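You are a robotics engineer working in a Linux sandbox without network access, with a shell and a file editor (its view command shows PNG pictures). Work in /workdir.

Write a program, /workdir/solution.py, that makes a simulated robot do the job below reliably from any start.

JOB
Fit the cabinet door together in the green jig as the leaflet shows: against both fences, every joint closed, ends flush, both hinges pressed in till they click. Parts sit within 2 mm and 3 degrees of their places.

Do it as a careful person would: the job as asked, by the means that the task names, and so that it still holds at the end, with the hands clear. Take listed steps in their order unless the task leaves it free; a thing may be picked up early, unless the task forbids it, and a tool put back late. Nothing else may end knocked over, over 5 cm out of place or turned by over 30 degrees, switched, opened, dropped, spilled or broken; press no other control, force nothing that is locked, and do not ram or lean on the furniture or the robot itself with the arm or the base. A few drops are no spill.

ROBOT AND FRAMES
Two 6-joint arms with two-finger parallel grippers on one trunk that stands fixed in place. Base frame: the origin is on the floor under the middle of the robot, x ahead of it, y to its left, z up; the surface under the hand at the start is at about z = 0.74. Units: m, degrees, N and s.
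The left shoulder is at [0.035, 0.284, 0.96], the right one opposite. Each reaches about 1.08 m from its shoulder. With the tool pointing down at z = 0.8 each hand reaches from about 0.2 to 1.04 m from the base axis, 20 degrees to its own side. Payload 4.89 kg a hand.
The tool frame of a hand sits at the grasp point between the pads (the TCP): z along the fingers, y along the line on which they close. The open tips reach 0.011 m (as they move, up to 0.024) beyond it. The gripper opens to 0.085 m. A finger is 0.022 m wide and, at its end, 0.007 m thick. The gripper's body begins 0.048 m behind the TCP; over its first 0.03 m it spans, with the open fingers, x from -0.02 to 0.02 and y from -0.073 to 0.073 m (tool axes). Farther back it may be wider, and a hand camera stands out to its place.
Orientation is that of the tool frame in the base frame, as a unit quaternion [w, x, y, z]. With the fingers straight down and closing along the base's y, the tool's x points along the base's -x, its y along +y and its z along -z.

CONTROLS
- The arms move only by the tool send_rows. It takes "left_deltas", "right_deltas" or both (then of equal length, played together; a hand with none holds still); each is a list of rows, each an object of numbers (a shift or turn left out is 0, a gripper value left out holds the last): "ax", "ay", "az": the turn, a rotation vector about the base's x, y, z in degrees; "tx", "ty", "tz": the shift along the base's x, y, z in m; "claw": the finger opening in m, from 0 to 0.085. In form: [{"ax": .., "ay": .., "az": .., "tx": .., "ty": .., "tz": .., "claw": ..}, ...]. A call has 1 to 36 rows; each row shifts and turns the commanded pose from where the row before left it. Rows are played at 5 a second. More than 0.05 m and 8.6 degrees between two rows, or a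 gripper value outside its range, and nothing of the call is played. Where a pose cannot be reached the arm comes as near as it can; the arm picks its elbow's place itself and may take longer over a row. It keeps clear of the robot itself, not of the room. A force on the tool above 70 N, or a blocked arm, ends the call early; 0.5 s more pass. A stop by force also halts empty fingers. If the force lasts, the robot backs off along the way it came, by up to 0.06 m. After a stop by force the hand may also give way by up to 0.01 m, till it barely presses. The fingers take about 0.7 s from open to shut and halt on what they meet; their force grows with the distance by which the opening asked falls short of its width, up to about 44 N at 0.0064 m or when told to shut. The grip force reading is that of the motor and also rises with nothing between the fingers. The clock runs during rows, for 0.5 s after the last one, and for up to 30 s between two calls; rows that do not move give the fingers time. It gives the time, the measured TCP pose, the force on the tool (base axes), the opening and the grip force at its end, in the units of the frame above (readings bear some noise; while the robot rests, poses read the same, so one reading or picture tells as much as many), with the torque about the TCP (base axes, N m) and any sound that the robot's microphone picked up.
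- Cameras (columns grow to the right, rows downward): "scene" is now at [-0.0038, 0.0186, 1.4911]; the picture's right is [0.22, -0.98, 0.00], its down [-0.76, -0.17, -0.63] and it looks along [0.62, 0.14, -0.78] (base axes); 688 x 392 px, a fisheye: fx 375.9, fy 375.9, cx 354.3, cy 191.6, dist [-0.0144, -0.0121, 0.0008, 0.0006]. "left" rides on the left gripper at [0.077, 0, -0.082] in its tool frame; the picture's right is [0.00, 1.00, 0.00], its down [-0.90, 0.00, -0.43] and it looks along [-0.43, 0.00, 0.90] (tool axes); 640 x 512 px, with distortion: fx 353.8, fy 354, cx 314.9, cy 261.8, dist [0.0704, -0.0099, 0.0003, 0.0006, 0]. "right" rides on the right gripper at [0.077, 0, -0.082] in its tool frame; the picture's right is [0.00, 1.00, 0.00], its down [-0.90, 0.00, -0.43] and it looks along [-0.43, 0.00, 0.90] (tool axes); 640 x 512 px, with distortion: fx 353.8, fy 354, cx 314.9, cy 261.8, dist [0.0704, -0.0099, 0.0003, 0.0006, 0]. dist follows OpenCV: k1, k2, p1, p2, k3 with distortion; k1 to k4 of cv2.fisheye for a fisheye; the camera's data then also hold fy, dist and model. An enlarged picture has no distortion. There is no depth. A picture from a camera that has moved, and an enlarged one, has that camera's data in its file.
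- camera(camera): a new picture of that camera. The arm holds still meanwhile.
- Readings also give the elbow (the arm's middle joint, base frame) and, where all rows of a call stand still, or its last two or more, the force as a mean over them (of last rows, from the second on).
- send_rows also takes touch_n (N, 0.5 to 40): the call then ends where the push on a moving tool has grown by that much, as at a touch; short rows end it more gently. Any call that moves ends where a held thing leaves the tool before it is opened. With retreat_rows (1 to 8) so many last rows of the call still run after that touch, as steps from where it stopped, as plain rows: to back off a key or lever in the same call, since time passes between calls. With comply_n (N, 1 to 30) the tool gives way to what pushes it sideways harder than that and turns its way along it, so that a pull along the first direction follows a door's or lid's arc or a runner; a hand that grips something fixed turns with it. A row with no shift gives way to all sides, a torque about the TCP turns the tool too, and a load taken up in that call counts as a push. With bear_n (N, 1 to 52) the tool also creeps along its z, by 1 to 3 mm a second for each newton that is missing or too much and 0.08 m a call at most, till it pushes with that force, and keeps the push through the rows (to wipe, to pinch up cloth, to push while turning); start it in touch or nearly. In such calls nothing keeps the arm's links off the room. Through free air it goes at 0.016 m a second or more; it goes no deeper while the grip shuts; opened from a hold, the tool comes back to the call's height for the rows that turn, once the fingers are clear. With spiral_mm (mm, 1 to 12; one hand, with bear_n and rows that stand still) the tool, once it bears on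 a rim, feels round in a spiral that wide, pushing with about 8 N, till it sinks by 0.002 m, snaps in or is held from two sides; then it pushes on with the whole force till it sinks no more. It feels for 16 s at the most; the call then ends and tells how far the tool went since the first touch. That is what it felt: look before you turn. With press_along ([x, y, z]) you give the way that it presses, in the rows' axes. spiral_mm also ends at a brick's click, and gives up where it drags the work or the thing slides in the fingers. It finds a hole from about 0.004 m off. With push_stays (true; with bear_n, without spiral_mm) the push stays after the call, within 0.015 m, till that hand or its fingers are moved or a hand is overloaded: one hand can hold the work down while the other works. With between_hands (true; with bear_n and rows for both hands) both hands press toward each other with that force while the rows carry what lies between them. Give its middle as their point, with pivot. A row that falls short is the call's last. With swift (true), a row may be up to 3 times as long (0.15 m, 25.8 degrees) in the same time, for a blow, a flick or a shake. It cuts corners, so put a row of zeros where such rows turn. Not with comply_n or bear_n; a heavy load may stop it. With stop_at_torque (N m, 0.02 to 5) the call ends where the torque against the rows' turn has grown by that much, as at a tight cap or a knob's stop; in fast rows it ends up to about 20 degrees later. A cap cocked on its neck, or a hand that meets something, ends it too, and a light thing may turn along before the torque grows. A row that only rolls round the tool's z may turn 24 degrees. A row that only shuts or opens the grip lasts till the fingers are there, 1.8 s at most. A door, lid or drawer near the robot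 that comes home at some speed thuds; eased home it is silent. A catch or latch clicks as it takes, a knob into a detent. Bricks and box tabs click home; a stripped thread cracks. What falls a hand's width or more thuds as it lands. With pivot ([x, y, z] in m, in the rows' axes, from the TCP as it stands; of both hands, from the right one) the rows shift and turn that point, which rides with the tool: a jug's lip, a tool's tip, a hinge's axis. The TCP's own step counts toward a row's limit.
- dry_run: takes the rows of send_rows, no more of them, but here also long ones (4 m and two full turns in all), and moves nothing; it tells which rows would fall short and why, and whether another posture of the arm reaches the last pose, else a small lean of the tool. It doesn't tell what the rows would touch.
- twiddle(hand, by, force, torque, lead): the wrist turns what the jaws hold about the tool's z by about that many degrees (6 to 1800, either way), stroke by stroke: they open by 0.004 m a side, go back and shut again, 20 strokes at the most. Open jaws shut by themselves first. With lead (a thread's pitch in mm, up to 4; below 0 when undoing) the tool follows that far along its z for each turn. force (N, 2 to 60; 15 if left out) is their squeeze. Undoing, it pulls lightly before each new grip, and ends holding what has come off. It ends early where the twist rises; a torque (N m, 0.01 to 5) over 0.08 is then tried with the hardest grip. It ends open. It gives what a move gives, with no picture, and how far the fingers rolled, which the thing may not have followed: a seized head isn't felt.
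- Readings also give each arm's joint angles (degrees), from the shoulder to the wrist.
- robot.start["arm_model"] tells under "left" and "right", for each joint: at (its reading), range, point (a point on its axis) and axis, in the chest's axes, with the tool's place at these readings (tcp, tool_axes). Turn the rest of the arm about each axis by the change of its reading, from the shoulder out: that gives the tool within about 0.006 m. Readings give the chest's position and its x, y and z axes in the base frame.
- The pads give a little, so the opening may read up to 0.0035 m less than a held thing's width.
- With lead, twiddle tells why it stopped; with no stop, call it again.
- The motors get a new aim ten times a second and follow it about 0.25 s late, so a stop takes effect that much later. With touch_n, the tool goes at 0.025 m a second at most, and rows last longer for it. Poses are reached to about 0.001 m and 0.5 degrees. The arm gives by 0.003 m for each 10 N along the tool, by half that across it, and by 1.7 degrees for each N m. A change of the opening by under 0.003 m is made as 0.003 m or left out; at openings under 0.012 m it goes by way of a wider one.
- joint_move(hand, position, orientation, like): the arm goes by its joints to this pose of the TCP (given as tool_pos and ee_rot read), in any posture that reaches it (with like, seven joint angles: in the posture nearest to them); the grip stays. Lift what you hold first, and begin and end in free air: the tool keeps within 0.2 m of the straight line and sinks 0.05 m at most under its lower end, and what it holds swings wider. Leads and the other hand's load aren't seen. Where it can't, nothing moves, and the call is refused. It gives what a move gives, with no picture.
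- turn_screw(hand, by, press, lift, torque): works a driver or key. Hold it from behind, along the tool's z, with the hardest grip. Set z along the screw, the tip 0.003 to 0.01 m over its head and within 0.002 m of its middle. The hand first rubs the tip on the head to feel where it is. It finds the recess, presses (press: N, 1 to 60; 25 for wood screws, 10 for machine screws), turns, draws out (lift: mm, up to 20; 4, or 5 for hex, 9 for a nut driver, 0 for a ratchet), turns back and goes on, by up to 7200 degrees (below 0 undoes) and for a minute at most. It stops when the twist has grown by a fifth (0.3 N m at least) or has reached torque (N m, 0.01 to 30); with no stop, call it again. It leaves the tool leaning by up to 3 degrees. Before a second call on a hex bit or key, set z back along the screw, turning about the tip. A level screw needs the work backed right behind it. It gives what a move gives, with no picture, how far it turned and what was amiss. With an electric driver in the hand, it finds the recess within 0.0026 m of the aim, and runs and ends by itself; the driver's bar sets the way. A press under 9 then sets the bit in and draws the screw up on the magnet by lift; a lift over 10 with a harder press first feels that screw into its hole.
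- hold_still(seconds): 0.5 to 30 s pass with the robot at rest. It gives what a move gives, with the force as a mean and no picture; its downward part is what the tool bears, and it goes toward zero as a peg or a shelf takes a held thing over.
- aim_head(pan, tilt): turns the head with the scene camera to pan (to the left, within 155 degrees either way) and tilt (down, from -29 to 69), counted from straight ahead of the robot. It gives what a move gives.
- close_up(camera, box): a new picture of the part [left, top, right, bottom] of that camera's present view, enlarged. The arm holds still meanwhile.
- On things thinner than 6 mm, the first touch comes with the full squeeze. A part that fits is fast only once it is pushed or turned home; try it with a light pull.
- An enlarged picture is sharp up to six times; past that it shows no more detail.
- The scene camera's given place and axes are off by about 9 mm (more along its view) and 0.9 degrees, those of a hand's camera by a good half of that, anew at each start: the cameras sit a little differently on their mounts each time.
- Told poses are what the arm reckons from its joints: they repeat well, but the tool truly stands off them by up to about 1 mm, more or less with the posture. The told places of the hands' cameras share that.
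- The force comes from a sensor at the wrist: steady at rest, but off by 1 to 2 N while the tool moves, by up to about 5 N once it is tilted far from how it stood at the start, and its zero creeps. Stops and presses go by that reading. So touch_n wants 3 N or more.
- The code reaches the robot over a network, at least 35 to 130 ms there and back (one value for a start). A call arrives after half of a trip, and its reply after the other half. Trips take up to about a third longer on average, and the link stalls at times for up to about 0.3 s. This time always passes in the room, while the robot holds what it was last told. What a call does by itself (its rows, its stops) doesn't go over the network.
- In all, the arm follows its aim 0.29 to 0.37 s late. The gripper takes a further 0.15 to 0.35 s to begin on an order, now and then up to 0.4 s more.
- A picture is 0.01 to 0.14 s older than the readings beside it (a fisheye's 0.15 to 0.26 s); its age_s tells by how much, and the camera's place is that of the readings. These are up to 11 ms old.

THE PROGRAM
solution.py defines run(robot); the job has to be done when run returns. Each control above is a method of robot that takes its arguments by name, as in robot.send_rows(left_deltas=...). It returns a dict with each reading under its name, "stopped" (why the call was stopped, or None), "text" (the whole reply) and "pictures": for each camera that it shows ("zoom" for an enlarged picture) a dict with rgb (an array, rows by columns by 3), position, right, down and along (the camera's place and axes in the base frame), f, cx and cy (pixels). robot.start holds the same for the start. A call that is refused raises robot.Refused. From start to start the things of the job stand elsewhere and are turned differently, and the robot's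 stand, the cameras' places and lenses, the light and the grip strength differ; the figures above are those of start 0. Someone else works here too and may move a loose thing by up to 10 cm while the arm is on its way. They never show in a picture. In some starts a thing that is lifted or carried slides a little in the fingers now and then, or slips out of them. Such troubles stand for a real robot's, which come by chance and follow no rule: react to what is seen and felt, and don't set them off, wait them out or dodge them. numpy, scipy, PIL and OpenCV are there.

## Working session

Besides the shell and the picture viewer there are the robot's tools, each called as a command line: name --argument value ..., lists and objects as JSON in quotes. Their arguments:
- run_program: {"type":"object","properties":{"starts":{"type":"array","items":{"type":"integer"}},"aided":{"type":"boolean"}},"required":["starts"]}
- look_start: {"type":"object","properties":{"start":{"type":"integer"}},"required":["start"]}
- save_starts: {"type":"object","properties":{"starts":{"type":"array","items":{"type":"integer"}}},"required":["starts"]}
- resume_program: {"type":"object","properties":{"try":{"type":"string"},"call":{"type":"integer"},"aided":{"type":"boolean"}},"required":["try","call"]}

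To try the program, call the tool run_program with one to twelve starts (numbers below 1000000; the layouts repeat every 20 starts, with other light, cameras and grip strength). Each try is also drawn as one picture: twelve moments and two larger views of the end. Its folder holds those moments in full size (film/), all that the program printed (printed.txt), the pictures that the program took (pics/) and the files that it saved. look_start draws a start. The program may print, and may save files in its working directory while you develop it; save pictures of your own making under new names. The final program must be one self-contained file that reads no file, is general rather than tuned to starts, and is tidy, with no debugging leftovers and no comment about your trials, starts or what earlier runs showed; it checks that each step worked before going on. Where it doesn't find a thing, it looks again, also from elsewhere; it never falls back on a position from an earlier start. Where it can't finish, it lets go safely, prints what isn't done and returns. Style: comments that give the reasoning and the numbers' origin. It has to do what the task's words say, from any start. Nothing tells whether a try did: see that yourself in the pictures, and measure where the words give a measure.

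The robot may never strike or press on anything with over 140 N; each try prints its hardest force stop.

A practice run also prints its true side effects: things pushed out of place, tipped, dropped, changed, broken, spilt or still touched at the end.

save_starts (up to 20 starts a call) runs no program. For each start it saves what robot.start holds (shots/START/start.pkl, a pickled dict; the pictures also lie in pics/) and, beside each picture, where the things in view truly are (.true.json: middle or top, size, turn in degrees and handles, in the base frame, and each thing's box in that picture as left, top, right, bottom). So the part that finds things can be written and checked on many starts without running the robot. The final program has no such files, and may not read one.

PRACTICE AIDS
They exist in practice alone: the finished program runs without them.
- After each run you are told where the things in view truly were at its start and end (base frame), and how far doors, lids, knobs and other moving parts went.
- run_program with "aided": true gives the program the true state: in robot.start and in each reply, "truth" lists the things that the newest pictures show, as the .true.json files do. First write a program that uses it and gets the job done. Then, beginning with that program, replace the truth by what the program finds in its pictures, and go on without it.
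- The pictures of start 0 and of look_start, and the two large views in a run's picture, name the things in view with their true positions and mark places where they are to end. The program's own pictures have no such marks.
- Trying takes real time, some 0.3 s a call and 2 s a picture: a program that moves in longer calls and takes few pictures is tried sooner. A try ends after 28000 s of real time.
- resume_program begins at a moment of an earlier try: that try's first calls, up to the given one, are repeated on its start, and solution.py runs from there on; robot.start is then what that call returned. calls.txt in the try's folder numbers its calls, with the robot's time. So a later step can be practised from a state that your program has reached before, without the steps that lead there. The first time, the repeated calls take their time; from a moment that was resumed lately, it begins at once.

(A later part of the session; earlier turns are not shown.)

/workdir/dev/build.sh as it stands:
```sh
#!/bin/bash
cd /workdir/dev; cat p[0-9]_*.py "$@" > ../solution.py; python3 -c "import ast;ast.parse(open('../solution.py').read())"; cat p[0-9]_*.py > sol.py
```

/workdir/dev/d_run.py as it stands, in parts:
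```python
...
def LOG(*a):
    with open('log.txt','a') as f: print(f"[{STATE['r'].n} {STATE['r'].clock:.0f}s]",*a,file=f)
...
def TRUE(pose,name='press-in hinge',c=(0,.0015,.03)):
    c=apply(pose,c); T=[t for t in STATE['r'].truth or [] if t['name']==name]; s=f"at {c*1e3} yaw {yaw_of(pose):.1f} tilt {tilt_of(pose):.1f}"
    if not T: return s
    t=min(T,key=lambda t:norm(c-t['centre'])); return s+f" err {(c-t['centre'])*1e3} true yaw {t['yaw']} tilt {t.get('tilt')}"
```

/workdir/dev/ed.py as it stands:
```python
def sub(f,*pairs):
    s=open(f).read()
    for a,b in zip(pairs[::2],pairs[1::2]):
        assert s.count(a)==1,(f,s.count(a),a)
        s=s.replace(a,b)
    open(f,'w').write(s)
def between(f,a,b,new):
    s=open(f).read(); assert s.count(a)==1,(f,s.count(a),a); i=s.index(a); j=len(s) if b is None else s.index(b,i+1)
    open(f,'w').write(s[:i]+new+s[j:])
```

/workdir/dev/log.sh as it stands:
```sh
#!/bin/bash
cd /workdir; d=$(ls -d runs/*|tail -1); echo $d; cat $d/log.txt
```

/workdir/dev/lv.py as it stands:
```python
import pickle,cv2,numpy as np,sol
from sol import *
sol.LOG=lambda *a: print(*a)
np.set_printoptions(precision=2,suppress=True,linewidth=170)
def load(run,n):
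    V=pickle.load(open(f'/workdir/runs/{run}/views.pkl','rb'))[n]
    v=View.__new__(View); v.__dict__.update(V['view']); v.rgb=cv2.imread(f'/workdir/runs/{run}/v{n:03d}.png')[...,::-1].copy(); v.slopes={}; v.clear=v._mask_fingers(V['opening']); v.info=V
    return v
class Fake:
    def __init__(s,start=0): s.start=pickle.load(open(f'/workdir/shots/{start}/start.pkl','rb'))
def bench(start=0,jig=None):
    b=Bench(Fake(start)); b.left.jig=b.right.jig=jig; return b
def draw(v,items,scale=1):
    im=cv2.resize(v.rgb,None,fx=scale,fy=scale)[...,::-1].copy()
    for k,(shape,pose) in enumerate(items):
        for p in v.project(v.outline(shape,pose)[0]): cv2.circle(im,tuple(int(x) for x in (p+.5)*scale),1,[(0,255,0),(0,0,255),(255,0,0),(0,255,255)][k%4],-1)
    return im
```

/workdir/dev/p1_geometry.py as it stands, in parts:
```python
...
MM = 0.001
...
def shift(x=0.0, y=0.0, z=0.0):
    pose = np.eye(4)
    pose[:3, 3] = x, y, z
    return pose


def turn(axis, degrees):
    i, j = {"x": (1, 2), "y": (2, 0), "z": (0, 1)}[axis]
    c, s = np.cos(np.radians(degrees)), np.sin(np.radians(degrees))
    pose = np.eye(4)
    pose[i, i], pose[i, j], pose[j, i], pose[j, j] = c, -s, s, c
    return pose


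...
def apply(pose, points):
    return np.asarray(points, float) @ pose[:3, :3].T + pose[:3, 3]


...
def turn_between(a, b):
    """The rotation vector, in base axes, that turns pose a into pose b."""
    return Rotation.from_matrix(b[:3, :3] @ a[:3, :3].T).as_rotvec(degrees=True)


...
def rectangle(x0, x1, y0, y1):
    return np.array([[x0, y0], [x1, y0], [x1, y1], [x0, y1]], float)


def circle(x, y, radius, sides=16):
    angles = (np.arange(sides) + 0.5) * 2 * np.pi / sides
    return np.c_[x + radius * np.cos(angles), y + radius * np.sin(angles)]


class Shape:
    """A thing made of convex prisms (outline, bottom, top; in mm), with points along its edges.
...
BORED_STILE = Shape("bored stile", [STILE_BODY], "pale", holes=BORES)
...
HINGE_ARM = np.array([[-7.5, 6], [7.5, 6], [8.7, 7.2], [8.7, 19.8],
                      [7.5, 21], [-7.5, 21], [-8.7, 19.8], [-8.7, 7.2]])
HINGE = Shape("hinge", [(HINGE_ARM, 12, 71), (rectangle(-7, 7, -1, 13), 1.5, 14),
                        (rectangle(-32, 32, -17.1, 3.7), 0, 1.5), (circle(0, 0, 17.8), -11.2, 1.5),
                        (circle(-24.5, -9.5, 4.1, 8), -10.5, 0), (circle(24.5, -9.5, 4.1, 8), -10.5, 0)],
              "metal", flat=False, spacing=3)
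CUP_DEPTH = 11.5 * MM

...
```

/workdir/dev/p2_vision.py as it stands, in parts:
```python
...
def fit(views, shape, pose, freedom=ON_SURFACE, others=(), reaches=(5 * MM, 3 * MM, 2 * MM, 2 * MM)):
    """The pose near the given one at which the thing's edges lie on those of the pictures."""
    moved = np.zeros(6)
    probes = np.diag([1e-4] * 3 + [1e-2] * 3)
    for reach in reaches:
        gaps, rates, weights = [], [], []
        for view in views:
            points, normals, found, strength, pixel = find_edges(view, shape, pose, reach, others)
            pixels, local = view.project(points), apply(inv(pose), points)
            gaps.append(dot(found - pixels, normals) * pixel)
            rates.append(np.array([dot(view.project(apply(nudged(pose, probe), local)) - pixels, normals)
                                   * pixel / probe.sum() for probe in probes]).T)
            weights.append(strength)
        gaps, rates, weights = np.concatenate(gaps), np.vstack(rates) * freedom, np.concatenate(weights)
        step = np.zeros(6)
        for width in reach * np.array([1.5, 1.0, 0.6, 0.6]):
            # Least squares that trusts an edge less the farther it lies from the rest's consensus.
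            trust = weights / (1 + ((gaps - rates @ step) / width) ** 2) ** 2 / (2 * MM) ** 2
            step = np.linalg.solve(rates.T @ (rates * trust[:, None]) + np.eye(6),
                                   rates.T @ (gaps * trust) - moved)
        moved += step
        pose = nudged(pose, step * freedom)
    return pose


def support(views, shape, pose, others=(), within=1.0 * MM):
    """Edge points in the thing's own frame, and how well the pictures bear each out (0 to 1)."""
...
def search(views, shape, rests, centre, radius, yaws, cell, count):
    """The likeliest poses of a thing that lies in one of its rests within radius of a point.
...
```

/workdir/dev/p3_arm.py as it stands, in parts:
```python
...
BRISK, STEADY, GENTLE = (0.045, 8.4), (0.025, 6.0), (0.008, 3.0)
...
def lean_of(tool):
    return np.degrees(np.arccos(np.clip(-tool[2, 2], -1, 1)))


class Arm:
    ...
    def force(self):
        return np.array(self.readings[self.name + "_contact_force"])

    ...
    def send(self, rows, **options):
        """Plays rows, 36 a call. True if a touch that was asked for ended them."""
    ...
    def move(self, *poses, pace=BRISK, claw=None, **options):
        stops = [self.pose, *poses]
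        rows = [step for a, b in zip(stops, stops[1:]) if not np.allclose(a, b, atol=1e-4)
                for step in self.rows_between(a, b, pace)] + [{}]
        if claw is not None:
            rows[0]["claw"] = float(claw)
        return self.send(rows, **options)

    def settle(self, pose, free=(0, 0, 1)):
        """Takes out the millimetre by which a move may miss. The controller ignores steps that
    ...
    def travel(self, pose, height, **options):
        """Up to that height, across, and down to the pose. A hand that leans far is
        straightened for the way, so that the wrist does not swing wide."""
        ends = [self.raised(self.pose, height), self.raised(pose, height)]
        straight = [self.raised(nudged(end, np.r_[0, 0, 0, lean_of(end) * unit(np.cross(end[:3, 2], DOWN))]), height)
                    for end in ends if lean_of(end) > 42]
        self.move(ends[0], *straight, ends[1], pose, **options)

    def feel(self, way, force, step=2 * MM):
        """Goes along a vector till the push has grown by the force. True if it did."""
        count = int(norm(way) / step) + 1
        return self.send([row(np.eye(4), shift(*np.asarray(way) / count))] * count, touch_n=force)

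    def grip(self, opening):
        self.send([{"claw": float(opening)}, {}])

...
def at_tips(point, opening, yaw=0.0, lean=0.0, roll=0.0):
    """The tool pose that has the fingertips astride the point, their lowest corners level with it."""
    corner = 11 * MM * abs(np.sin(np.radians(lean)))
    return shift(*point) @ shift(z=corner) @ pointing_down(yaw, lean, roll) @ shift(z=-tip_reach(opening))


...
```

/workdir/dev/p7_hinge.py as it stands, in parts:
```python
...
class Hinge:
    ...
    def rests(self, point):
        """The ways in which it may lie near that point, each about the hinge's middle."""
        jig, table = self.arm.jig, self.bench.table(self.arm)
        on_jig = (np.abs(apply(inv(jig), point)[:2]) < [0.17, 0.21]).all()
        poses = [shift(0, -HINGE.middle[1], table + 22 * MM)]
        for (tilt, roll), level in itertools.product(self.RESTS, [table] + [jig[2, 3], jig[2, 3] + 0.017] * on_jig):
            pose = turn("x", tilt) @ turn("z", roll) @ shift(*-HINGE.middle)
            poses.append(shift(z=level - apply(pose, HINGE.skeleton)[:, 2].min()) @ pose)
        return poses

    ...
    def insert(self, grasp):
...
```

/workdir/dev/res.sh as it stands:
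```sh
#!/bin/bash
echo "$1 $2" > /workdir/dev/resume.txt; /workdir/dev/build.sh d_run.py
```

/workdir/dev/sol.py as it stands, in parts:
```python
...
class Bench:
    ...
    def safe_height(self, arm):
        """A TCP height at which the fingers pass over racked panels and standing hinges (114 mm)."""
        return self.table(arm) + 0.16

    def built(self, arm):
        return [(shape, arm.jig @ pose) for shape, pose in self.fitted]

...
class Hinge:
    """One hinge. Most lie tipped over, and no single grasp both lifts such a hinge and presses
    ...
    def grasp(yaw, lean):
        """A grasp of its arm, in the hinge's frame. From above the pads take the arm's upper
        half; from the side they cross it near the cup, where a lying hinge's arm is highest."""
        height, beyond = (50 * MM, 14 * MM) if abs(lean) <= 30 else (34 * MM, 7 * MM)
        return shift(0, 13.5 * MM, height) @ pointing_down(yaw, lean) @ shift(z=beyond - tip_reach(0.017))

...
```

run_program --starts '[5]' --aided true

```text
start 5: the program crashed; ended at 120 s after 66 calls; force stops 0; side effects: none; picture: runs/014_start5/film.png
truly, at the start (base frame, m): bored stile middle [0.73, 0.292, 0.749], turned -2.0 degrees; plain stile middle [0.795, 0.402, 0.749], turned 1.0 degrees; end rail middle [0.61, -0.273, 0.749], turned -90.0 degrees; middle rail middle [0.618, -0.179, 0.749], turned 72.0 degrees; end rail middle [0.62, -0.445, 0.749], turned -102.0 degrees; door panel middle [0.763, -0.223, 0.801], turned -90.0 degrees; door panel middle [0.822, -0.26, 0.801], turned -90.0 degrees; press-in hinge middle [0.73, 0.549, 0.749], turned -3.0 degrees; press-in hinge middle [0.847, 0.532, 0.749], turned 34.0 degrees; panel holder middle [0.793, -0.242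, 0.757], turned -122.0 degrees; hinge holder middle [0.728, 0.477, 0.751], turned -1.0 degrees
truly, at the end (base frame, m): bored stile middle [0.812, 0.05, 0.761], turned -90.0 degrees; plain stile middle [0.795, 0.402, 0.749], turned 1.0 degrees; end rail middle [0.61, -0.273, 0.749], turned -90.0 degrees; middle rail middle [0.618, -0.179, 0.749], turned 72.0 degrees; end rail middle [0.62, -0.445, 0.749], turned -102.0 degrees; door panel middle [0.763, -0.223, 0.801], turned -90.0 degrees; door panel middle [0.822, -0.26, 0.801], turned -90.0 degrees; press-in hinge middle [0.73, 0.549, 0.749], turned -3.0 degrees; press-in hinge middle [0.847, 0.532, 0.749], turned 34.0 degrees; hinge holder middle [0.728, 0.477, 0.751], turned -1.0 degrees; panel holder middle [0.793, -0.242, 0.757], turned -122.0 degrees
Traceback (most recent call last):
  File "solution.py", line 1528, in run
    if steps[0].advance(): steps.pop(0); break
       ~~~~~~~~~~~~~~~~^^
  File "solution.py", line 1312, in advance
    pose = self.locate()
  File "solution.py", line 1360, in locate
    pose = self.inspect(spot)
  File "solution.py", line 1337, in inspect
    poses = [guess] if guess is not None else search(views, HINGE, self.rests(point), point, 0.05,
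                                                                   ~~~~~~~~~~^^^^^^^
  File "solution.py", line 1329, in rests
    for (tilt, roll), level in itertools.product(self.RESTS, [table] + [jig[2, 3], jig[2, 3] + 0.017] * on_jig):
                                                                       ~~~~~~~~~~~~~~~~~~~~~~~~~~~~~~~^~~~~~~~
TypeError: can't multiply sequence by non-int of type 'numpy.bool'
```

```bash
/workdir/dev/log.sh | tail -n +21 | cut -c1-200 | head -80
```

```text
[57 106s] -- bored stile
[60 110s]   confirm [0.89 0.89]
[60 110s] bored stile left miss [ 0.01 -0.05  0.  ] 0.02
[60 110s] -- first hinge
[62 115s]   holder 0.89 glints [[0.73 0.56 0.75]
 [0.83 0.55 0.75]]
```

```bash
cd /workdir/dev; python3 - <<'EOF'
from ed import *
sub('p7_hinge.py',"on_jig = (np.abs(apply(inv(jig), point)[:2]) < [0.17, 0.21]).all()","on_jig = all(np.abs(apply(inv(jig), point)[:2]) < [0.17, 0.21])")
EOF
./res.sh 014_start5 60
```

```text
(no output)
```

resume_program --try "014_start5" --call 60 --aided true

```text
start 5: the program ran to its end; ended at 303 s after 107 calls; force stops 0; side effects: none; picture: runs/015_start5/film.png
truly, at the start (base frame, m): bored stile middle [0.73, 0.292, 0.749], turned -2.0 degrees; plain stile middle [0.795, 0.402, 0.749], turned 1.0 degrees; end rail middle [0.61, -0.273, 0.749], turned -90.0 degrees; middle rail middle [0.618, -0.179, 0.749], turned 72.0 degrees; end rail middle [0.62, -0.445, 0.749], turned -102.0 degrees; door panel middle [0.763, -0.223, 0.801], turned -90.0 degrees; door panel middle [0.822, -0.26, 0.801], turned -90.0 degrees; press-in hinge middle [0.73, 0.549, 0.749], turned -3.0 degrees; press-in hinge middle [0.847, 0.532, 0.749], turned 34.0 degrees; panel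 holder middle [0.793, -0.242, 0.757], turned -122.0 degrees; hinge holder middle [0.728, 0.477, 0.751], turned -1.0 degrees
truly, at the end (base frame, m): bored stile middle [0.801, 0.049, 0.761], turned -93.0 degrees; plain stile middle [0.795, 0.402, 0.749], turned 1.0 degrees; end rail middle [0.61, -0.273, 0.749], turned -90.0 degrees; middle rail middle [0.618, -0.179, 0.749], turned 72.0 degrees; end rail middle [0.62, -0.445, 0.749], turned -102.0 degrees; door panel middle [0.763, -0.223, 0.801], turned -90.0 degrees; door panel middle [0.822, -0.26, 0.801], turned -90.0 degrees; press-in hinge middle [0.845, -0.052, 0.785], turned -92.0 degrees; press-in hinge middle [0.816, 0.15, 0.812], turned -90.0 degrees; leaflet middle [0.999, -0.048, 0.873], turned -89.0 degrees; panel holder middle [0.793, -0.242, 0.757], turned -122.0 degrees
199.03149127960205
```

```bash
/workdir/dev/log.sh | cut -c1-200 | head -80
```

```text
runs/015_start5
[60 110s] -- first hinge
[62 114s]   holder 0.89 glints [[0.73 0.56 0.75]
 [0.83 0.55 0.75]]
[66 120s]   inspect [0.78 0.58 0.5  0.46 0.43] [110, 111, 110, 108, 90]
[66 120s] first hinge at [729.16 550.18 750.49] yaw -2.4 tilt 109.7 err [-0.84  1.18  1.49] true yaw -3.0 tilt 110
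[66 120s]   plan False 55 55 30
[68 126s]   last look 0.62 0.69
[70 131s]   took 0.0181 [-0.7  5.4  3.1]
[74 142s]   down [-0.12 -0.21  0.93]
[77 147s] -- first hinge
[82 157s]   inspect [0.43] [1]
[82 157s] first hinge at [683.11 321.68 781.56] yaw 29.6 tilt 1.1 err [-1.89  5.68 -0.44] true yaw 30.0 tilt 0
[84 162s]   last look 0.39 0.58
[87 168s]   took 0.0181 [0.5 0.8 1. ]
[91 178s]   in hand [0.28 0.57 0.  ] [ 0.   -0.   -2.57] 0.49 at [819.16 -49.22 818.75] yaw -89.6 tilt 0.2 err [5.16 0.78 2.75] true yaw -90.0 tilt 2
[92 179s]   down [ 0.41 -0.17 15.06] [ 0.3 -1.   1.4]
[93 180s]   push [ 0.51 -0.17 14.96] [0.08 0.36 0.12] [ 0.3 -0.7  4.5] [0.13, 0.11, 0.01]
[94 182s]   push [ 0.61 -0.17 14.96] [0.08 0.36 0.12] [ 0.  -0.5  7.8] [0.16, 0.23, -0.01]
[95 183s]   push [ 0.81 -0.17 14.86] [0.08 0.36 0.12] [ 0.  -0.3 10.7] [0.19, 0.33, -0.01]
[96 184s]   push [ 0.91 -0.07 14.66] [0.07 0.24 0.23] [ 1.4 -0.4 12.6] [0.22, 0.25, -0.01]
[97 185s]   push [ 1.71 -0.17 14.26] [0.08 0.13 0.12] [ 2.6 -0.2 15.2] [0.17, 0.27, -0.02]
[98 186s]   push [ 2.21  0.23 13.76] [-0.04 -0.21  0.22] [ 4.5  0.3 17.4] [0.06, 0.21, 0.0]
[99 188s]   push [ 3.21  0.03 12.96] [-0.04 -0.21  0.22] [ 5.4  0.  18.5] [0.14, 0.14, -0.02]
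[100 189s]   push [ 3.91 -0.07 12.06] [-0.03 -0.44  0.11] [ 7.9 -0.2 21.5] [0.14, 0.09, -0.01]
[101 190s]   push [ 4.71  0.13 11.56] [-0.03 -0.67  0.11] [ 9.7 -0.1 23.2] [0.11, 0.03, -0.01]
[102 191s]   push [4.01 0.03 8.46] [-0.04 -0.44  0.22] [ 7. -2. 21.] [0.14, 0.24, 0.01]
[103 192s]   push [ 3.81 -0.67  7.06] [-0.03 -0.44  0.11] [ 7.5 -3.2 22.5] [0.23, 0.14, -0.08]
[104 194s]   push [ 2.61 -1.07 -0.04] [0.2  0.02 0.13] [ 6.6 -4.5 15.4] [0.23, 0.31, -0.01]
[105 195s]   push [ 3.01 -1.37 -0.64] [ 0.21 -0.33  0.01] [ 7.  -5.1 16.1] [0.16, 0.18, -0.03]
[106 196s]   push [ 2.21 -1.37 -4.34] [ 0.09 -0.33  0.  ] [ 6.7 -5.4 13.9] [0.18, 0.29, -0.03]
[110 201s] -- second hinge
[113 207s]   holder 0.91 glints [[0.83 0.55 0.75]]
[117 212s]   inspect [0.72 0.51 0.43 0.39 0.4 ] [110, 94, 92, 90, 108]
[117 212s] second hinge at [846.05 532.75 750.32] yaw 33.8 tilt 110.3 err [-0.95  0.75  1.32] true yaw 34.0 tilt 110
[117 212s]   plan False 40 70 15
[119 220s]   last look 0.65 0.66
[123 228s]   took 0.0181 [0.5 4.1 1.3]
[127 239s]   down [ 0.33 -0.34 -1.65]
[130 243s] -- second hinge
[135 253s]   inspect [0.65] [1]
[135 253s] second hinge at [681.79 321.92 782.42] yaw 15.2 tilt 0.7 err [-0.21  1.92  0.42] true yaw 15.0 tilt 0
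[137 258s]   last look 0.69 0.69
[141 266s]   took 0.0181 [-0.2 -0.4  0.3]
[145 275s]   in hand [-1.   0.5 -0. ] [-0.    0.    0.18] 0.74 at [818.26 150.89 818.75] yaw -89.8 tilt 0.2 err [ 2.26 -0.11  1.75] true yaw -90.0 tilt 1
[146 277s]   down [ 0.21  0.23 12.61] [-0.2 -0.1  1.3]
[147 278s]   push [ 0.21  0.23 12.51] [-0.    0.   -0.01] [-0.5 -0.3  4.4] [0.08, 0.01, -0.02]
[148 279s]   push [ 0.31  0.13 12.51] [-0.    0.11 -0.01] [-0.7  0.1  8.1] [0.08, 0.15, 0.0]
[149 280s]   push [ 0.51 -0.07 12.41] [ 0.11  0.11 -0.01] [-1.4 -0.1 11.5] [0.15, 0.21, 0.0]
[150 282s]   push [ 0.71 -0.17 12.31] [ 0.23  0.23 -0.01] [-2.3  0.  15.3] [0.18, 0.26, 0.01]
[151 283s]   push [ 0.81  0.03 12.51] [-0.    0.11 -0.01] [-1.8 -1.6 18.8] [0.21, 0.32, 0.0]
[152 284s]   push [ 0.71 -0.07 12.51] [ 0.11 -0.11 -0.01] [-1.3 -0.1 20.7] [0.23, 0.25, -0.01]
[153 285s]   push [ 0.71 -0.07 12.51] [ 0.11 -0.11 -0.01] [-1.6  0.7 24.2] [0.18, 0.28, -0.02]
[154 286s]   push [ 1.01  0.13 12.41] [-0.11 -0.23 -0.12] [-2.5  1.4 28. ] [0.12, 0.24, -0.02]
[155 288s]   push [ 1.21  0.13 12.41] [-0.11 -0.34 -0.12] [-4.   1.5 31.4] [0.12, 0.24, -0.03]
[156 289s]   push [ 1.61 -0.07 11.91] [-0.11 -0.34 -0.12] [-4.5  1.3 34.9] [0.18, 0.25, -0.02]
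[157 290s]   push [ 1.71 -0.07 11.81] [-0.23 -0.69 -0.01] [-3.3 -0.2 37.9] [0.17, 0.24, -0.01]
[158 291s]   push [ 2.31  0.23 10.91] [-0.23 -0.92 -0.01] [-2.6  0.1 39.5] [0.11, 0.08, -0.01]
[159 292s]   push [ 1.81 -0.07  1.51] [-0.11 -0.57 -0.01] [-0.1 -0.6 25.3] [-0.04, 0.12, 0.04]
[160 294s]   push [ 1.81 -0.07  1.51] [-0.11 -0.57 -0.01] [-1.1 -0.8 29.9] [0.03, 0.24, 0.02]
```

```bash
cd /workdir/dev; cat >> lv.py <<'EOF'
def hinge_truth(v,near):
    t=min((t for t in v.info['truth'] if t['name']=='press-in hinge'),key=lambda t:norm(np.array(t['centre'])-near))
    return shift(*t['centre'])@turn('z',t['yaw'])@turn('x',t['tilt'])@shift(0,-.0015,-.03)
def grid(ims,cols,w=520):
    ims=[cv2.resize(i,(w,w*4//5),interpolation=cv2.INTER_AREA) for i in ims]; ims+=[ims[0]*0]*(-len(ims)%cols)
    cv2.imwrite('/tmp/a.png',np.vstack([np.hstack(ims[i:i+cols]) for i in range(0,len(ims),cols)]))
EOF
python3 - <<'EOF'
from lv import *
import glob
R='015_start5'; print(sorted(pickle.load(open(f'../runs/{R}/views.pkl','rb'))))
ims=[]
for n in (80,82,84,135,91,145):
    v=load(R,n); p=hinge_truth(v,v.tool[:3,3]); ims.append(draw(v,[(HINGE,p)]))
grid(ims,3)
EOF
```

```text
[62, 64, 66, 68, 73, 80, 82, 84, 91, 107, 113, 115, 117, 119, 126, 133, 135, 137, 145, 161, 167]
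```

View /tmp/a.png

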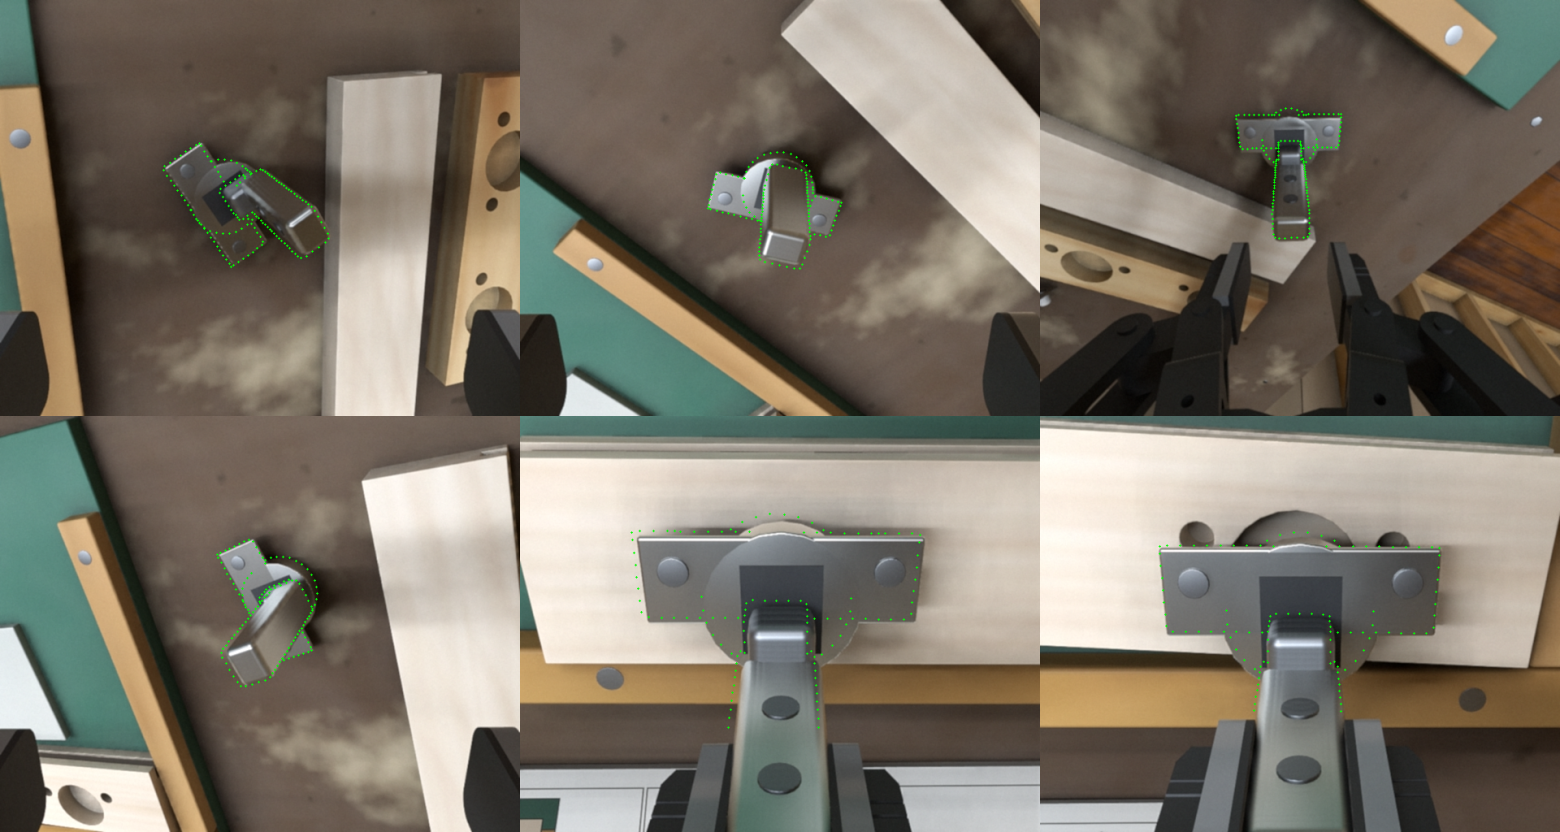

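```bash
cd /workdir/dev; python3 - <<'EOF'
from lv import *
R='015_start5'
ims=[]
for n in (91,145):
    v=load(R,n); p=hinge_truth(v,v.tool[:3,3]); held=v.tool@inv(Hinge.grasp(90,round(lean_of(v.tool),-1)))
    print('lean',lean_of(v.tool),'truth',(p-held)[:3,3]*1e3,turn_between(held,p))
    for dx in (-8,-4,0,4,8):
      for dz in (0,-6):
        q=fit([v],HINGE,shift(dx*MM,0,dz*MM)@held,np.array([.005,.002,.005,1,4,1]),reaches=(3*MM,2*MM,2*MM,MM,MM,.5*MM))
        print(dx,dz,(q-held)[:3,3]*1e3,turn_between(held,q),support([v],HINGE,q,within=.4*MM)[1].mean().round(2))
    q=fit([v],HINGE,p,np.array([.005,.002,.005,1,4,1]),reaches=(3*MM,2*MM,2*MM,MM,MM,.5*MM))
    ims.append(draw(v,[(HINGE,q)]))
grid(ims,2,780)
EOF
```

```text
lean 9.87059123236287 truth [-4.04 -0.81 -2.79] [-0.08 -2.13 -0.35]
-8 0 [-4.53  0.47 -0.44] [-0.06 -0.12  0.06] 0.47
-8 -6 [-6.46  0.44 -3.75] [-0.07  0.35  0.03] 0.28
-4 0 [-3.19  0.4  -2.13] [-0.03  0.11  0.03] 0.61
-4 -6 [-2.62  0.33 -3.51] [-0.05  0.24  0.06] 0.6
0 0 [ 0.18  0.14 -0.96] [ 0.03 -0.13  0.  ] 0.35
0 -6 [-1.33  0.14 -4.8 ] [-0.08 -0.04  0.05] 0.54
4 0 [6.41 0.04 1.1 ] [-0.02 -0.14  0.01] 0.26
4 -6 [ 2.54  0.02 -5.19] [-0.03  0.09  0.01] 0.33
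8 0 [ 7.81  0.33 -0.96] [-0.03 -0.11  0.01] 0.29
8 -6 [10.2  -0.06 -4.66] [ 0.   -0.03  0.  ] 0.3
lean 0.16205650475262254 truth [-1.8   0.17 -1.77] [ 0.12 -0.89 -0.23]
-8 0 [-7.1   0.35 -0.58] [ 0.01 -0.11 -0.  ] 0.24
-8 -6 [-6.02  0.37 -5.15] [-0.01 -0.08  0.02] 0.18
-4 0 [-1.45  0.4  -0.6 ] [-0.03  0.28 -0.02] 0.58
-4 -6 [-4.93  0.38 -5.9 ] [-0.01  0.03 -0.01] 0.16
0 0 [-0.74  0.4  -0.76] [-0.05  0.15  0.02] 0.57
0 -6 [-0.15  0.4  -4.25] [-0.05 -0.35 -0.01] 0.48
4 0 [ 3.1   0.34 -0.58] [ 0.04 -0.03 -0.03] 0.37
4 -6 [ 4.35 -0.24 -4.98] [-0.04  0.22  0.03] 0.3
8 0 [ 7.44  0.36 -0.56] [ 0.04 -0.03 -0.08] 0.31
8 -6 [ 8.21 -0.55 -5.41] [-0.    0.01  0.02] 0.29
```

View /tmp/a.png

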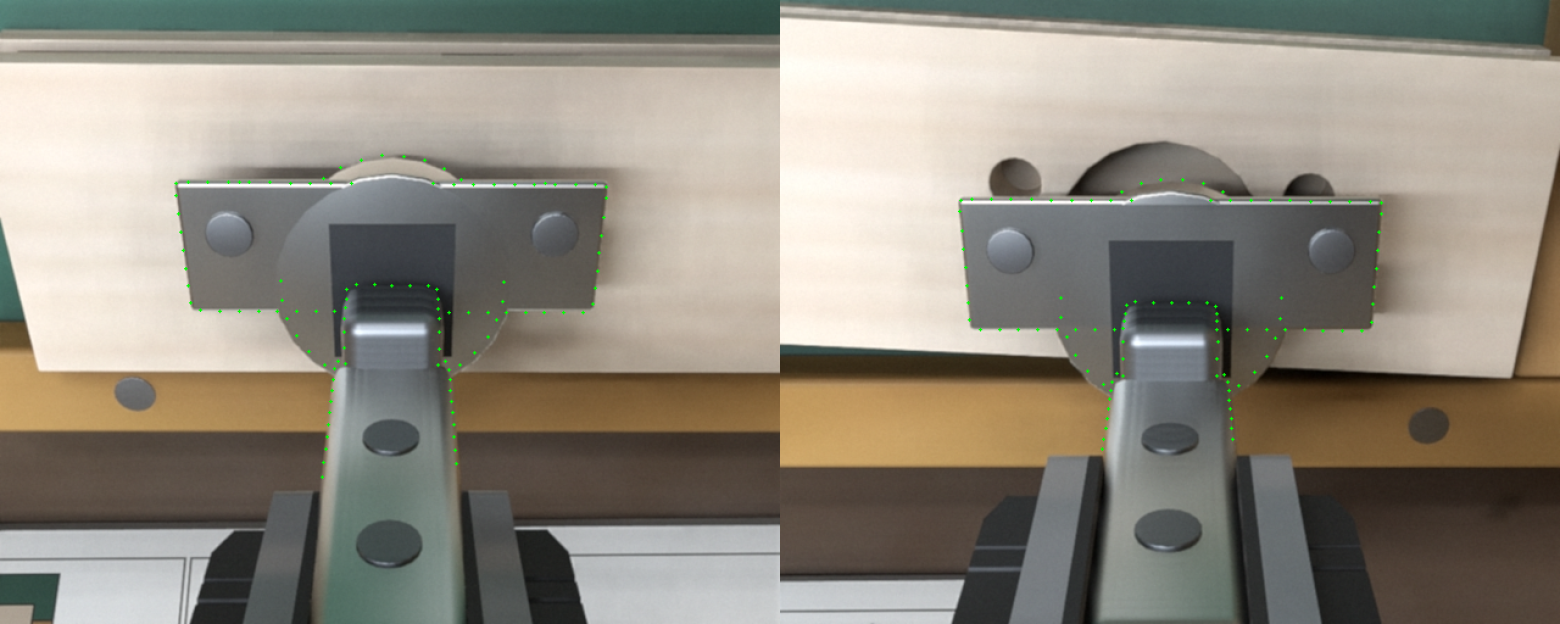

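```bash
cd /workdir/dev; python3 - <<'EOF'
from ed import *
sub('p2_vision.py',"/ (2 * MM) ** 2\n","/ min(reach, 2 * MM) ** 2\n")
sub('p1_geometry.py',"CUP_DEPTH =","""FLANGE = Shape("flange with its screws", [(rectangle(-32, 32, -17.1, 3.7), 0, 1.2), (circle(0, 0, 18.2, 24), 0, 1.5),
                                          (circle(-24.5, -9.5, 3.7), 0, 1.8), (circle(24.5, -9.5, 3.7), 0, 1.8),
                                          (HINGE_ARM, 2, 71)], "metal", spacing=1.5)
CUP_DEPTH =""")
EOF
./build.sh d_run.py; python3 - <<'EOF'
from lv import *
R='015_start5'
for n in (91,145):
    v=load(R,n); held=v.tool@inv(Hinge.grasp(90,round(lean_of(v.tool),-1)))
    L=[]
    for dx in range(-9,10,3):
      for dz in (0,-6):
        q=fit([v],FLANGE,shift(dx*MM,0,dz*MM)@held,np.array([.01,.002,.01,1,4,1]),reaches=(3*MM,2*MM,2*MM,MM,MM,.5*MM,.5*MM))
        L.append((support([v],FLANGE,q,within=.4*MM)[1].mean().round(2),(q-held)[:3,3]*1e3,turn_between(held,q)))
    for l in sorted(L,key=lambda l:-l[0])[:7]: print(*l)
    print()
EOF
```

```text
0.72 [-3.28  0.45 -2.04] [-0.11 -2.56  0.11]
0.72 [-3.28  0.45 -2.06] [-0.12 -2.57  0.11]
0.65 [-2.97  0.42 -2.42] [0.02 0.39 0.16]
0.65 [-2.96  0.42 -2.44] [0.01 0.42 0.16]
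0.39 [-6.01  0.41 -2.45] [-0.12 -0.75  0.15]
0.39 [-6.    0.41 -2.47] [-0.12 -0.71  0.15]
0.22 [ 8.65  0.5  -1.99] [-0.02 -1.35 -0.01]

0.66 [-1.56  0.39 -0.29] [-0.02 -1.85 -0.04]
0.66 [-1.56  0.39 -0.3 ] [-0.03 -1.86 -0.05]
0.66 [-1.56  0.39 -0.3 ] [-0.02 -1.87 -0.05]
0.64 [-1.29  0.37 -0.75] [ 0.07  1.65 -0.  ]
0.64 [-1.28  0.37 -0.76] [ 0.06  1.64 -0.  ]
0.27 [ 4.11  0.31 -1.45] [ 0.2   4.57 -0.44]
0.27 [ 4.13  0.31 -1.48] [ 0.19  4.61 -0.44]
```

```bash
cd /workdir/dev; python3 - <<'EOF'
from ed import *
between('p7_hinge.py',"        poses = [guess] if guess is not None else search(","        poses = [fit(views, HINGE, pose, reaches=(3","""        if guess is None:
            poses = search(views, HINGE, self.rests(point), point, 0.05, range(0, 360, 6), 2 * MM, 30)
        else:
            poses = search(views, HINGE, [shift(*-point[:2]) @ guess], point, 0.012, range(-9, 10, 3), MM, 6)
""")
between('p7_hinge.py',"    def insert(self, grasp):","def tilt_of",'''    def insert(self, grasp):
        """Measures flange and bore with the same camera, so that its errors cancel, and lowers
        the cup into the bore."""
        bench, arm = self.bench, self.arm
        bore = arm.jig @ self.place
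        arm.travel(shift(z=0.085) @ bore @ shift(0, 0.01) @ grasp, bench.safe_height(arm) + 0.02)
        held = arm.pose @ inv(grasp)
        view = arm.view(apply(held, [0, -0.015, 0]), 0.12)
        flanges = [fit([view], FLANGE, held @ shift(0, y * MM, z * MM), np.array([0.01, 0.002, 0.01, 1, 1, 1]),
                       reaches=np.array([3, 2, 2, 1, 1, 0.5, 0.5]) * MM) for y in range(-6, 7, 3) for z in (0, -5)]
        marks = [support([view], FLANGE, flange, within=0.4 * MM)[1].mean() for flange in flanges]
        slip = (flanges[int(np.argmax(marks))] - held)[:3, 3]
        held = shift(*slip) @ held
        stile = next(pose for shape, pose in bench.built(arm) if shape is BORED_STILE)
        seen = fit([view], BORED_STILE, stile, others=[(HINGE, held)], reaches=np.array([3, 2, 1, 1]) * MM) @ inv(stile) @ bore
        LOG('  in hand', slip * 1e3, round(max(marks), 2), 'bore', (seen - bore)[:3, 3] * 1e3, turn_between(bore, seen), TRUE(held))
        seated = shift(*(seen - bore)[:3, 3] - slip) @ bore @ grasp
        above = shift(z=CUP_DEPTH + 3 * MM) @ seated
        arm.move(above, pace=STEADY)
        arm.settle(above)
        arm.feel([0, 0, -0.02], 4)
        LOG('  down', (arm.pose - seated)[:3, 3] * 1e3, arm.force)
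        if (arm.pose - seated)[2, 3] > 9 * MM:
            arm.send([{}] * 3, bear_n=10, spiral_mm=3, press_along=[0, 0, -1])
            LOG('  spiral', (arm.pose - seated)[:3, 3] * 1e3, arm.force)
        for _ in range(8):
            arm.send([{"tz": -0.002}, {}])
            LOG('  push', (arm.pose - seated)[:3, 3] * 1e3, arm.force)
            if arm.force[2] > 12:
                break
        arm.send([{"tz": arm.force[2] / 2000}, {}])
        arm.grip(0.042)
        arm.loaded = False
        arm.view(); LOG(TRUE(seen))
        flush = seen @ at_tips([0, 6 * MM, 1.5 * MM], 0.042, 90, 20)
        arm.move(shift(z=0.016) @ flush, pace=GENTLE)
        arm.feel([0, 0, -0.022], 4)
        LOG('  tips', (arm.pose - flush)[:3, 3] * 1e3, arm.force)
        for _ in range(16):
            arm.send([{"tz": -0.003}, {}])
            LOG('  press', (arm.pose - flush)[:3, 3] * 1e3, arm.force, arm.opening)
            if arm.force[2] > 50:
                break
        arm.move(shift(z=0.07) @ arm.pose, pace=GENTLE)
        arm.view(); LOG(TRUE(seen))
        bench.fitted.append((HINGE, self.place))


''')
EOF
./res.sh 015_start5 77
```

```text
(no output)
```

resume_program --try "015_start5" --call 77 --aided true

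```text
start 5: the program ran to its end; ended at 332 s after 101 calls; force stops 0; side effects: none; picture: runs/016_start5/film.png
truly, at the start (base frame, m): bored stile middle [0.73, 0.292, 0.749], turned -2.0 degrees; plain stile middle [0.795, 0.402, 0.749], turned 1.0 degrees; end rail middle [0.61, -0.273, 0.749], turned -90.0 degrees; middle rail middle [0.618, -0.179, 0.749], turned 72.0 degrees; end rail middle [0.62, -0.445, 0.749], turned -102.0 degrees; door panel middle [0.763, -0.223, 0.801], turned -90.0 degrees; door panel middle [0.822, -0.26, 0.801], turned -90.0 degrees; press-in hinge middle [0.73, 0.549, 0.749], turned -3.0 degrees; press-in hinge middle [0.847, 0.532, 0.749], turned 34.0 degrees; panel holder middle [0.793, -0.242, 0.757], turned -122.0 degrees; hinge holder middle [0.728, 0.477, 0.751], turned -1.0 degrees
truly, at the end (base frame, m): bored stile middle [0.812, 0.05, 0.761], turned -90.0 degrees; plain stile middle [0.796, 0.403, 0.749], turned 0.0 degrees; end rail middle [0.61, -0.273, 0.749], turned -90.0 degrees; middle rail middle [0.618, -0.179, 0.749], turned 72.0 degrees; end rail middle [0.62, -0.445, 0.749], turned -102.0 degrees; door panel middle [0.763, -0.223, 0.801], turned -90.0 degrees; door panel middle [0.822, -0.26, 0.801], turned -90.0 degrees; press-in hinge middle [0.819, -0.05, 0.802], turned -90.0 degrees; press-in hinge middle [0.628, 0.36, 0.76], turned 62.0 degrees; leaflet middle [0.999, -0.048, 0.873], turned -89.0 degrees; panel holder middle [0.793, -0.242, 0.757], turned -122.0 degrees
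gave up first hinge
195.53174686431885
```

```bash
/workdir/dev/log.sh | cut -c1-220 | head -80
```

```text
runs/016_start5
[77 147s] -- first hinge
[82 157s]   inspect [0.72 0.33 0.32 0.3  0.35] [0, 0, 1, 0, 2]
[82 157s] first hinge at [682.19 321.   782.16] yaw 31.2 tilt 0.4 err [-0.81  1.    0.16] true yaw 31.0 tilt 0
[84 163s]   last look 0.59 0.71
[88 171s]   took 0.0181 [-0.1  0.7  0.4]
[91 178s]   in hand [-0.    0.35  1.16] 0.74 bore [ 0.74 -0.69  0.  ] [-0.   -0.   -0.06] at [828.71 -49.02 886.69] yaw -89.8 tilt 0.2 err [0.71 0.98 2.69] true yaw -90.0 tilt 1
[94 184s]   down [ 0.17 -0.23  4.02] [-0.3 -0.6  1.9]
[95 185s]   push [ 0.17 -0.23  3.92] [ 0.  -0.2  4.5]
[96 186s]   push [ 0.27 -0.23  3.82] [-0.6  0.1  7.8]
[97 187s]   push [ 0.37 -0.23  3.72] [-0.8  0.4 11.1]
[98 188s]   push [ 0.47 -0.23  3.72] [-1.5  0.7 13. ]
[101 191s] at [819.75 -49.87 801.27] yaw -89.8 tilt 0.0 err [ 0.75  1.13 -1.73] true yaw -90.0 tilt 0
[103 196s]   tips [-0.28 -0.42  2.03] [-0.6 -0.9  2.9]
[104 197s]   press [-0.18 -0.52  1.83] [-1.1  0.   6.7] 0.042
[105 198s]   press [-0.08 -0.52  1.63] [-2.2  0.5 11.6] 0.042
[106 200s]   press [-0.08 -0.42  1.43] [-3.3 -0.5 16.3] 0.0424
[107 201s]   press [-0.08 -0.82  1.33] [-4.2  1.  20. ] 0.0428
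[108 202s]   press [-0.08 -0.82  1.13] [-5.4  0.4 24.6] 0.0428
[109 203s] KEY heard snap
[109 203s]   press [-0.28 -0.42  0.03] [-6.5  1.2 27.9] 0.0431
[110 205s]   press [-0.18 -0.52  0.33] [-6.5  1.4 33. ] 0.0409
[111 206s]   press [-0.18 -0.72  0.23] [-7.9  1.6 37.4] 0.0409
[112 208s]   press [-0.18 -0.82  0.13] [-8.9  2.4 42.1] 0.0412
[113 209s]   press [-0.28 -1.12  0.23] [-10.    2.8  47.1] 0.0416
[114 210s]   press [-0.28 -1.22  0.13] [-11.2   3.5  51.9] 0.042
[115 212s] STOPPED stopped in row 8 (left hand): the held thing left the tool; the commanded pose is now the measured one
[115 212s] TROUBLE a part slipped out of the fingers
[117 215s] -- first hinge
[122 223s]   inspect [0.13 0.12 0.12 0.12 0.12] [1, 1, 1, 1, 1]
[124 226s]   holder 0.91 glints [[0.83 0.55 0.75]]
[128 232s]   inspect [0.73 0.5  0.45 0.43 0.37] [111, 97, 93, 108, 90]
[128 232s] first hinge at [846.24 532.69 750.22] yaw 33.8 tilt 110.6 err [-0.76  0.69  1.22] true yaw 34.0 tilt 110
[128 232s]   plan False 41 70 15
[130 240s]   last look 0.66 0.67
[134 248s]   took 0.0181 [0.  4.  0.9]
[138 258s]   down [ 0.13 -0.34 -0.25]
[141 263s] -- first hinge
[146 273s]   inspect [0.66 0.66 0.32 0.31 0.31] [1, 1, 1, 1, 0]
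[146 273s] first hinge at [682.81 321.06 782.38] yaw 16.3 tilt 0.7 err [-0.19  2.06  0.38] true yaw 16.0 tilt 0
[148 278s]   last look 0.67 0.66
[151 285s]   took 0.0181 [0.  1.  0.9]
[153 288s] STOPPED stopped in row 6 (left hand): the held thing left the tool; the commanded pose is now the measured one
[153 288s] TROUBLE a part slipped out of the fingers
[153 288s] -- first hinge
[158 296s]   inspect [0.16 0.16 0.15 0.16 0.16] [1, 0, 2, 2, 2]
[160 299s]   holder 0.91 glints [[0.64 0.35 0.75]]
[164 305s]   inspect [0.71 0.43 0.45 0.43 0.4 ] [90, 107, 90, 108, 92]
[164 305s] first hinge at [628.2  360.47 759.6 ] yaw 61.8 tilt 90.4 err [ 0.2   0.47 -0.4 ] true yaw 62.0 tilt 90
[164 305s] TROUBLE the first hinge lies where the fingers cannot take it
[164 305s] -- first hinge
[166 310s]   holder 0.9 glints [[0.64 0.35 0.75]]
[170 315s]   inspect [0.73 0.46 0.44 0.41 0.42] [91, 90, 108, 92, 109]
[170 315s] first hinge at [628.13 360.62 759.23] yaw 61.8 tilt 90.7 err [ 0.13  0.62 -0.77] true yaw 62.0 tilt 90
[170 315s] TROUBLE the first hinge lies where the fingers cannot take it
[170 315s] -- first hinge
[172 321s]   holder 0.88 glints [[0.64 0.35 0.75]]
[176 327s]   inspect [0.72 0.48 0.45 0.45 0.42] [90, 90, 107, 109, 92]
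[176 327s] first hinge at [627.95 360.56 759.86] yaw 61.8 tilt 90.0 err [-0.05  0.56 -0.14] true yaw 62.0 tilt 90
[176 327s] TROUBLE the first hinge lies where the fingers cannot take it
```

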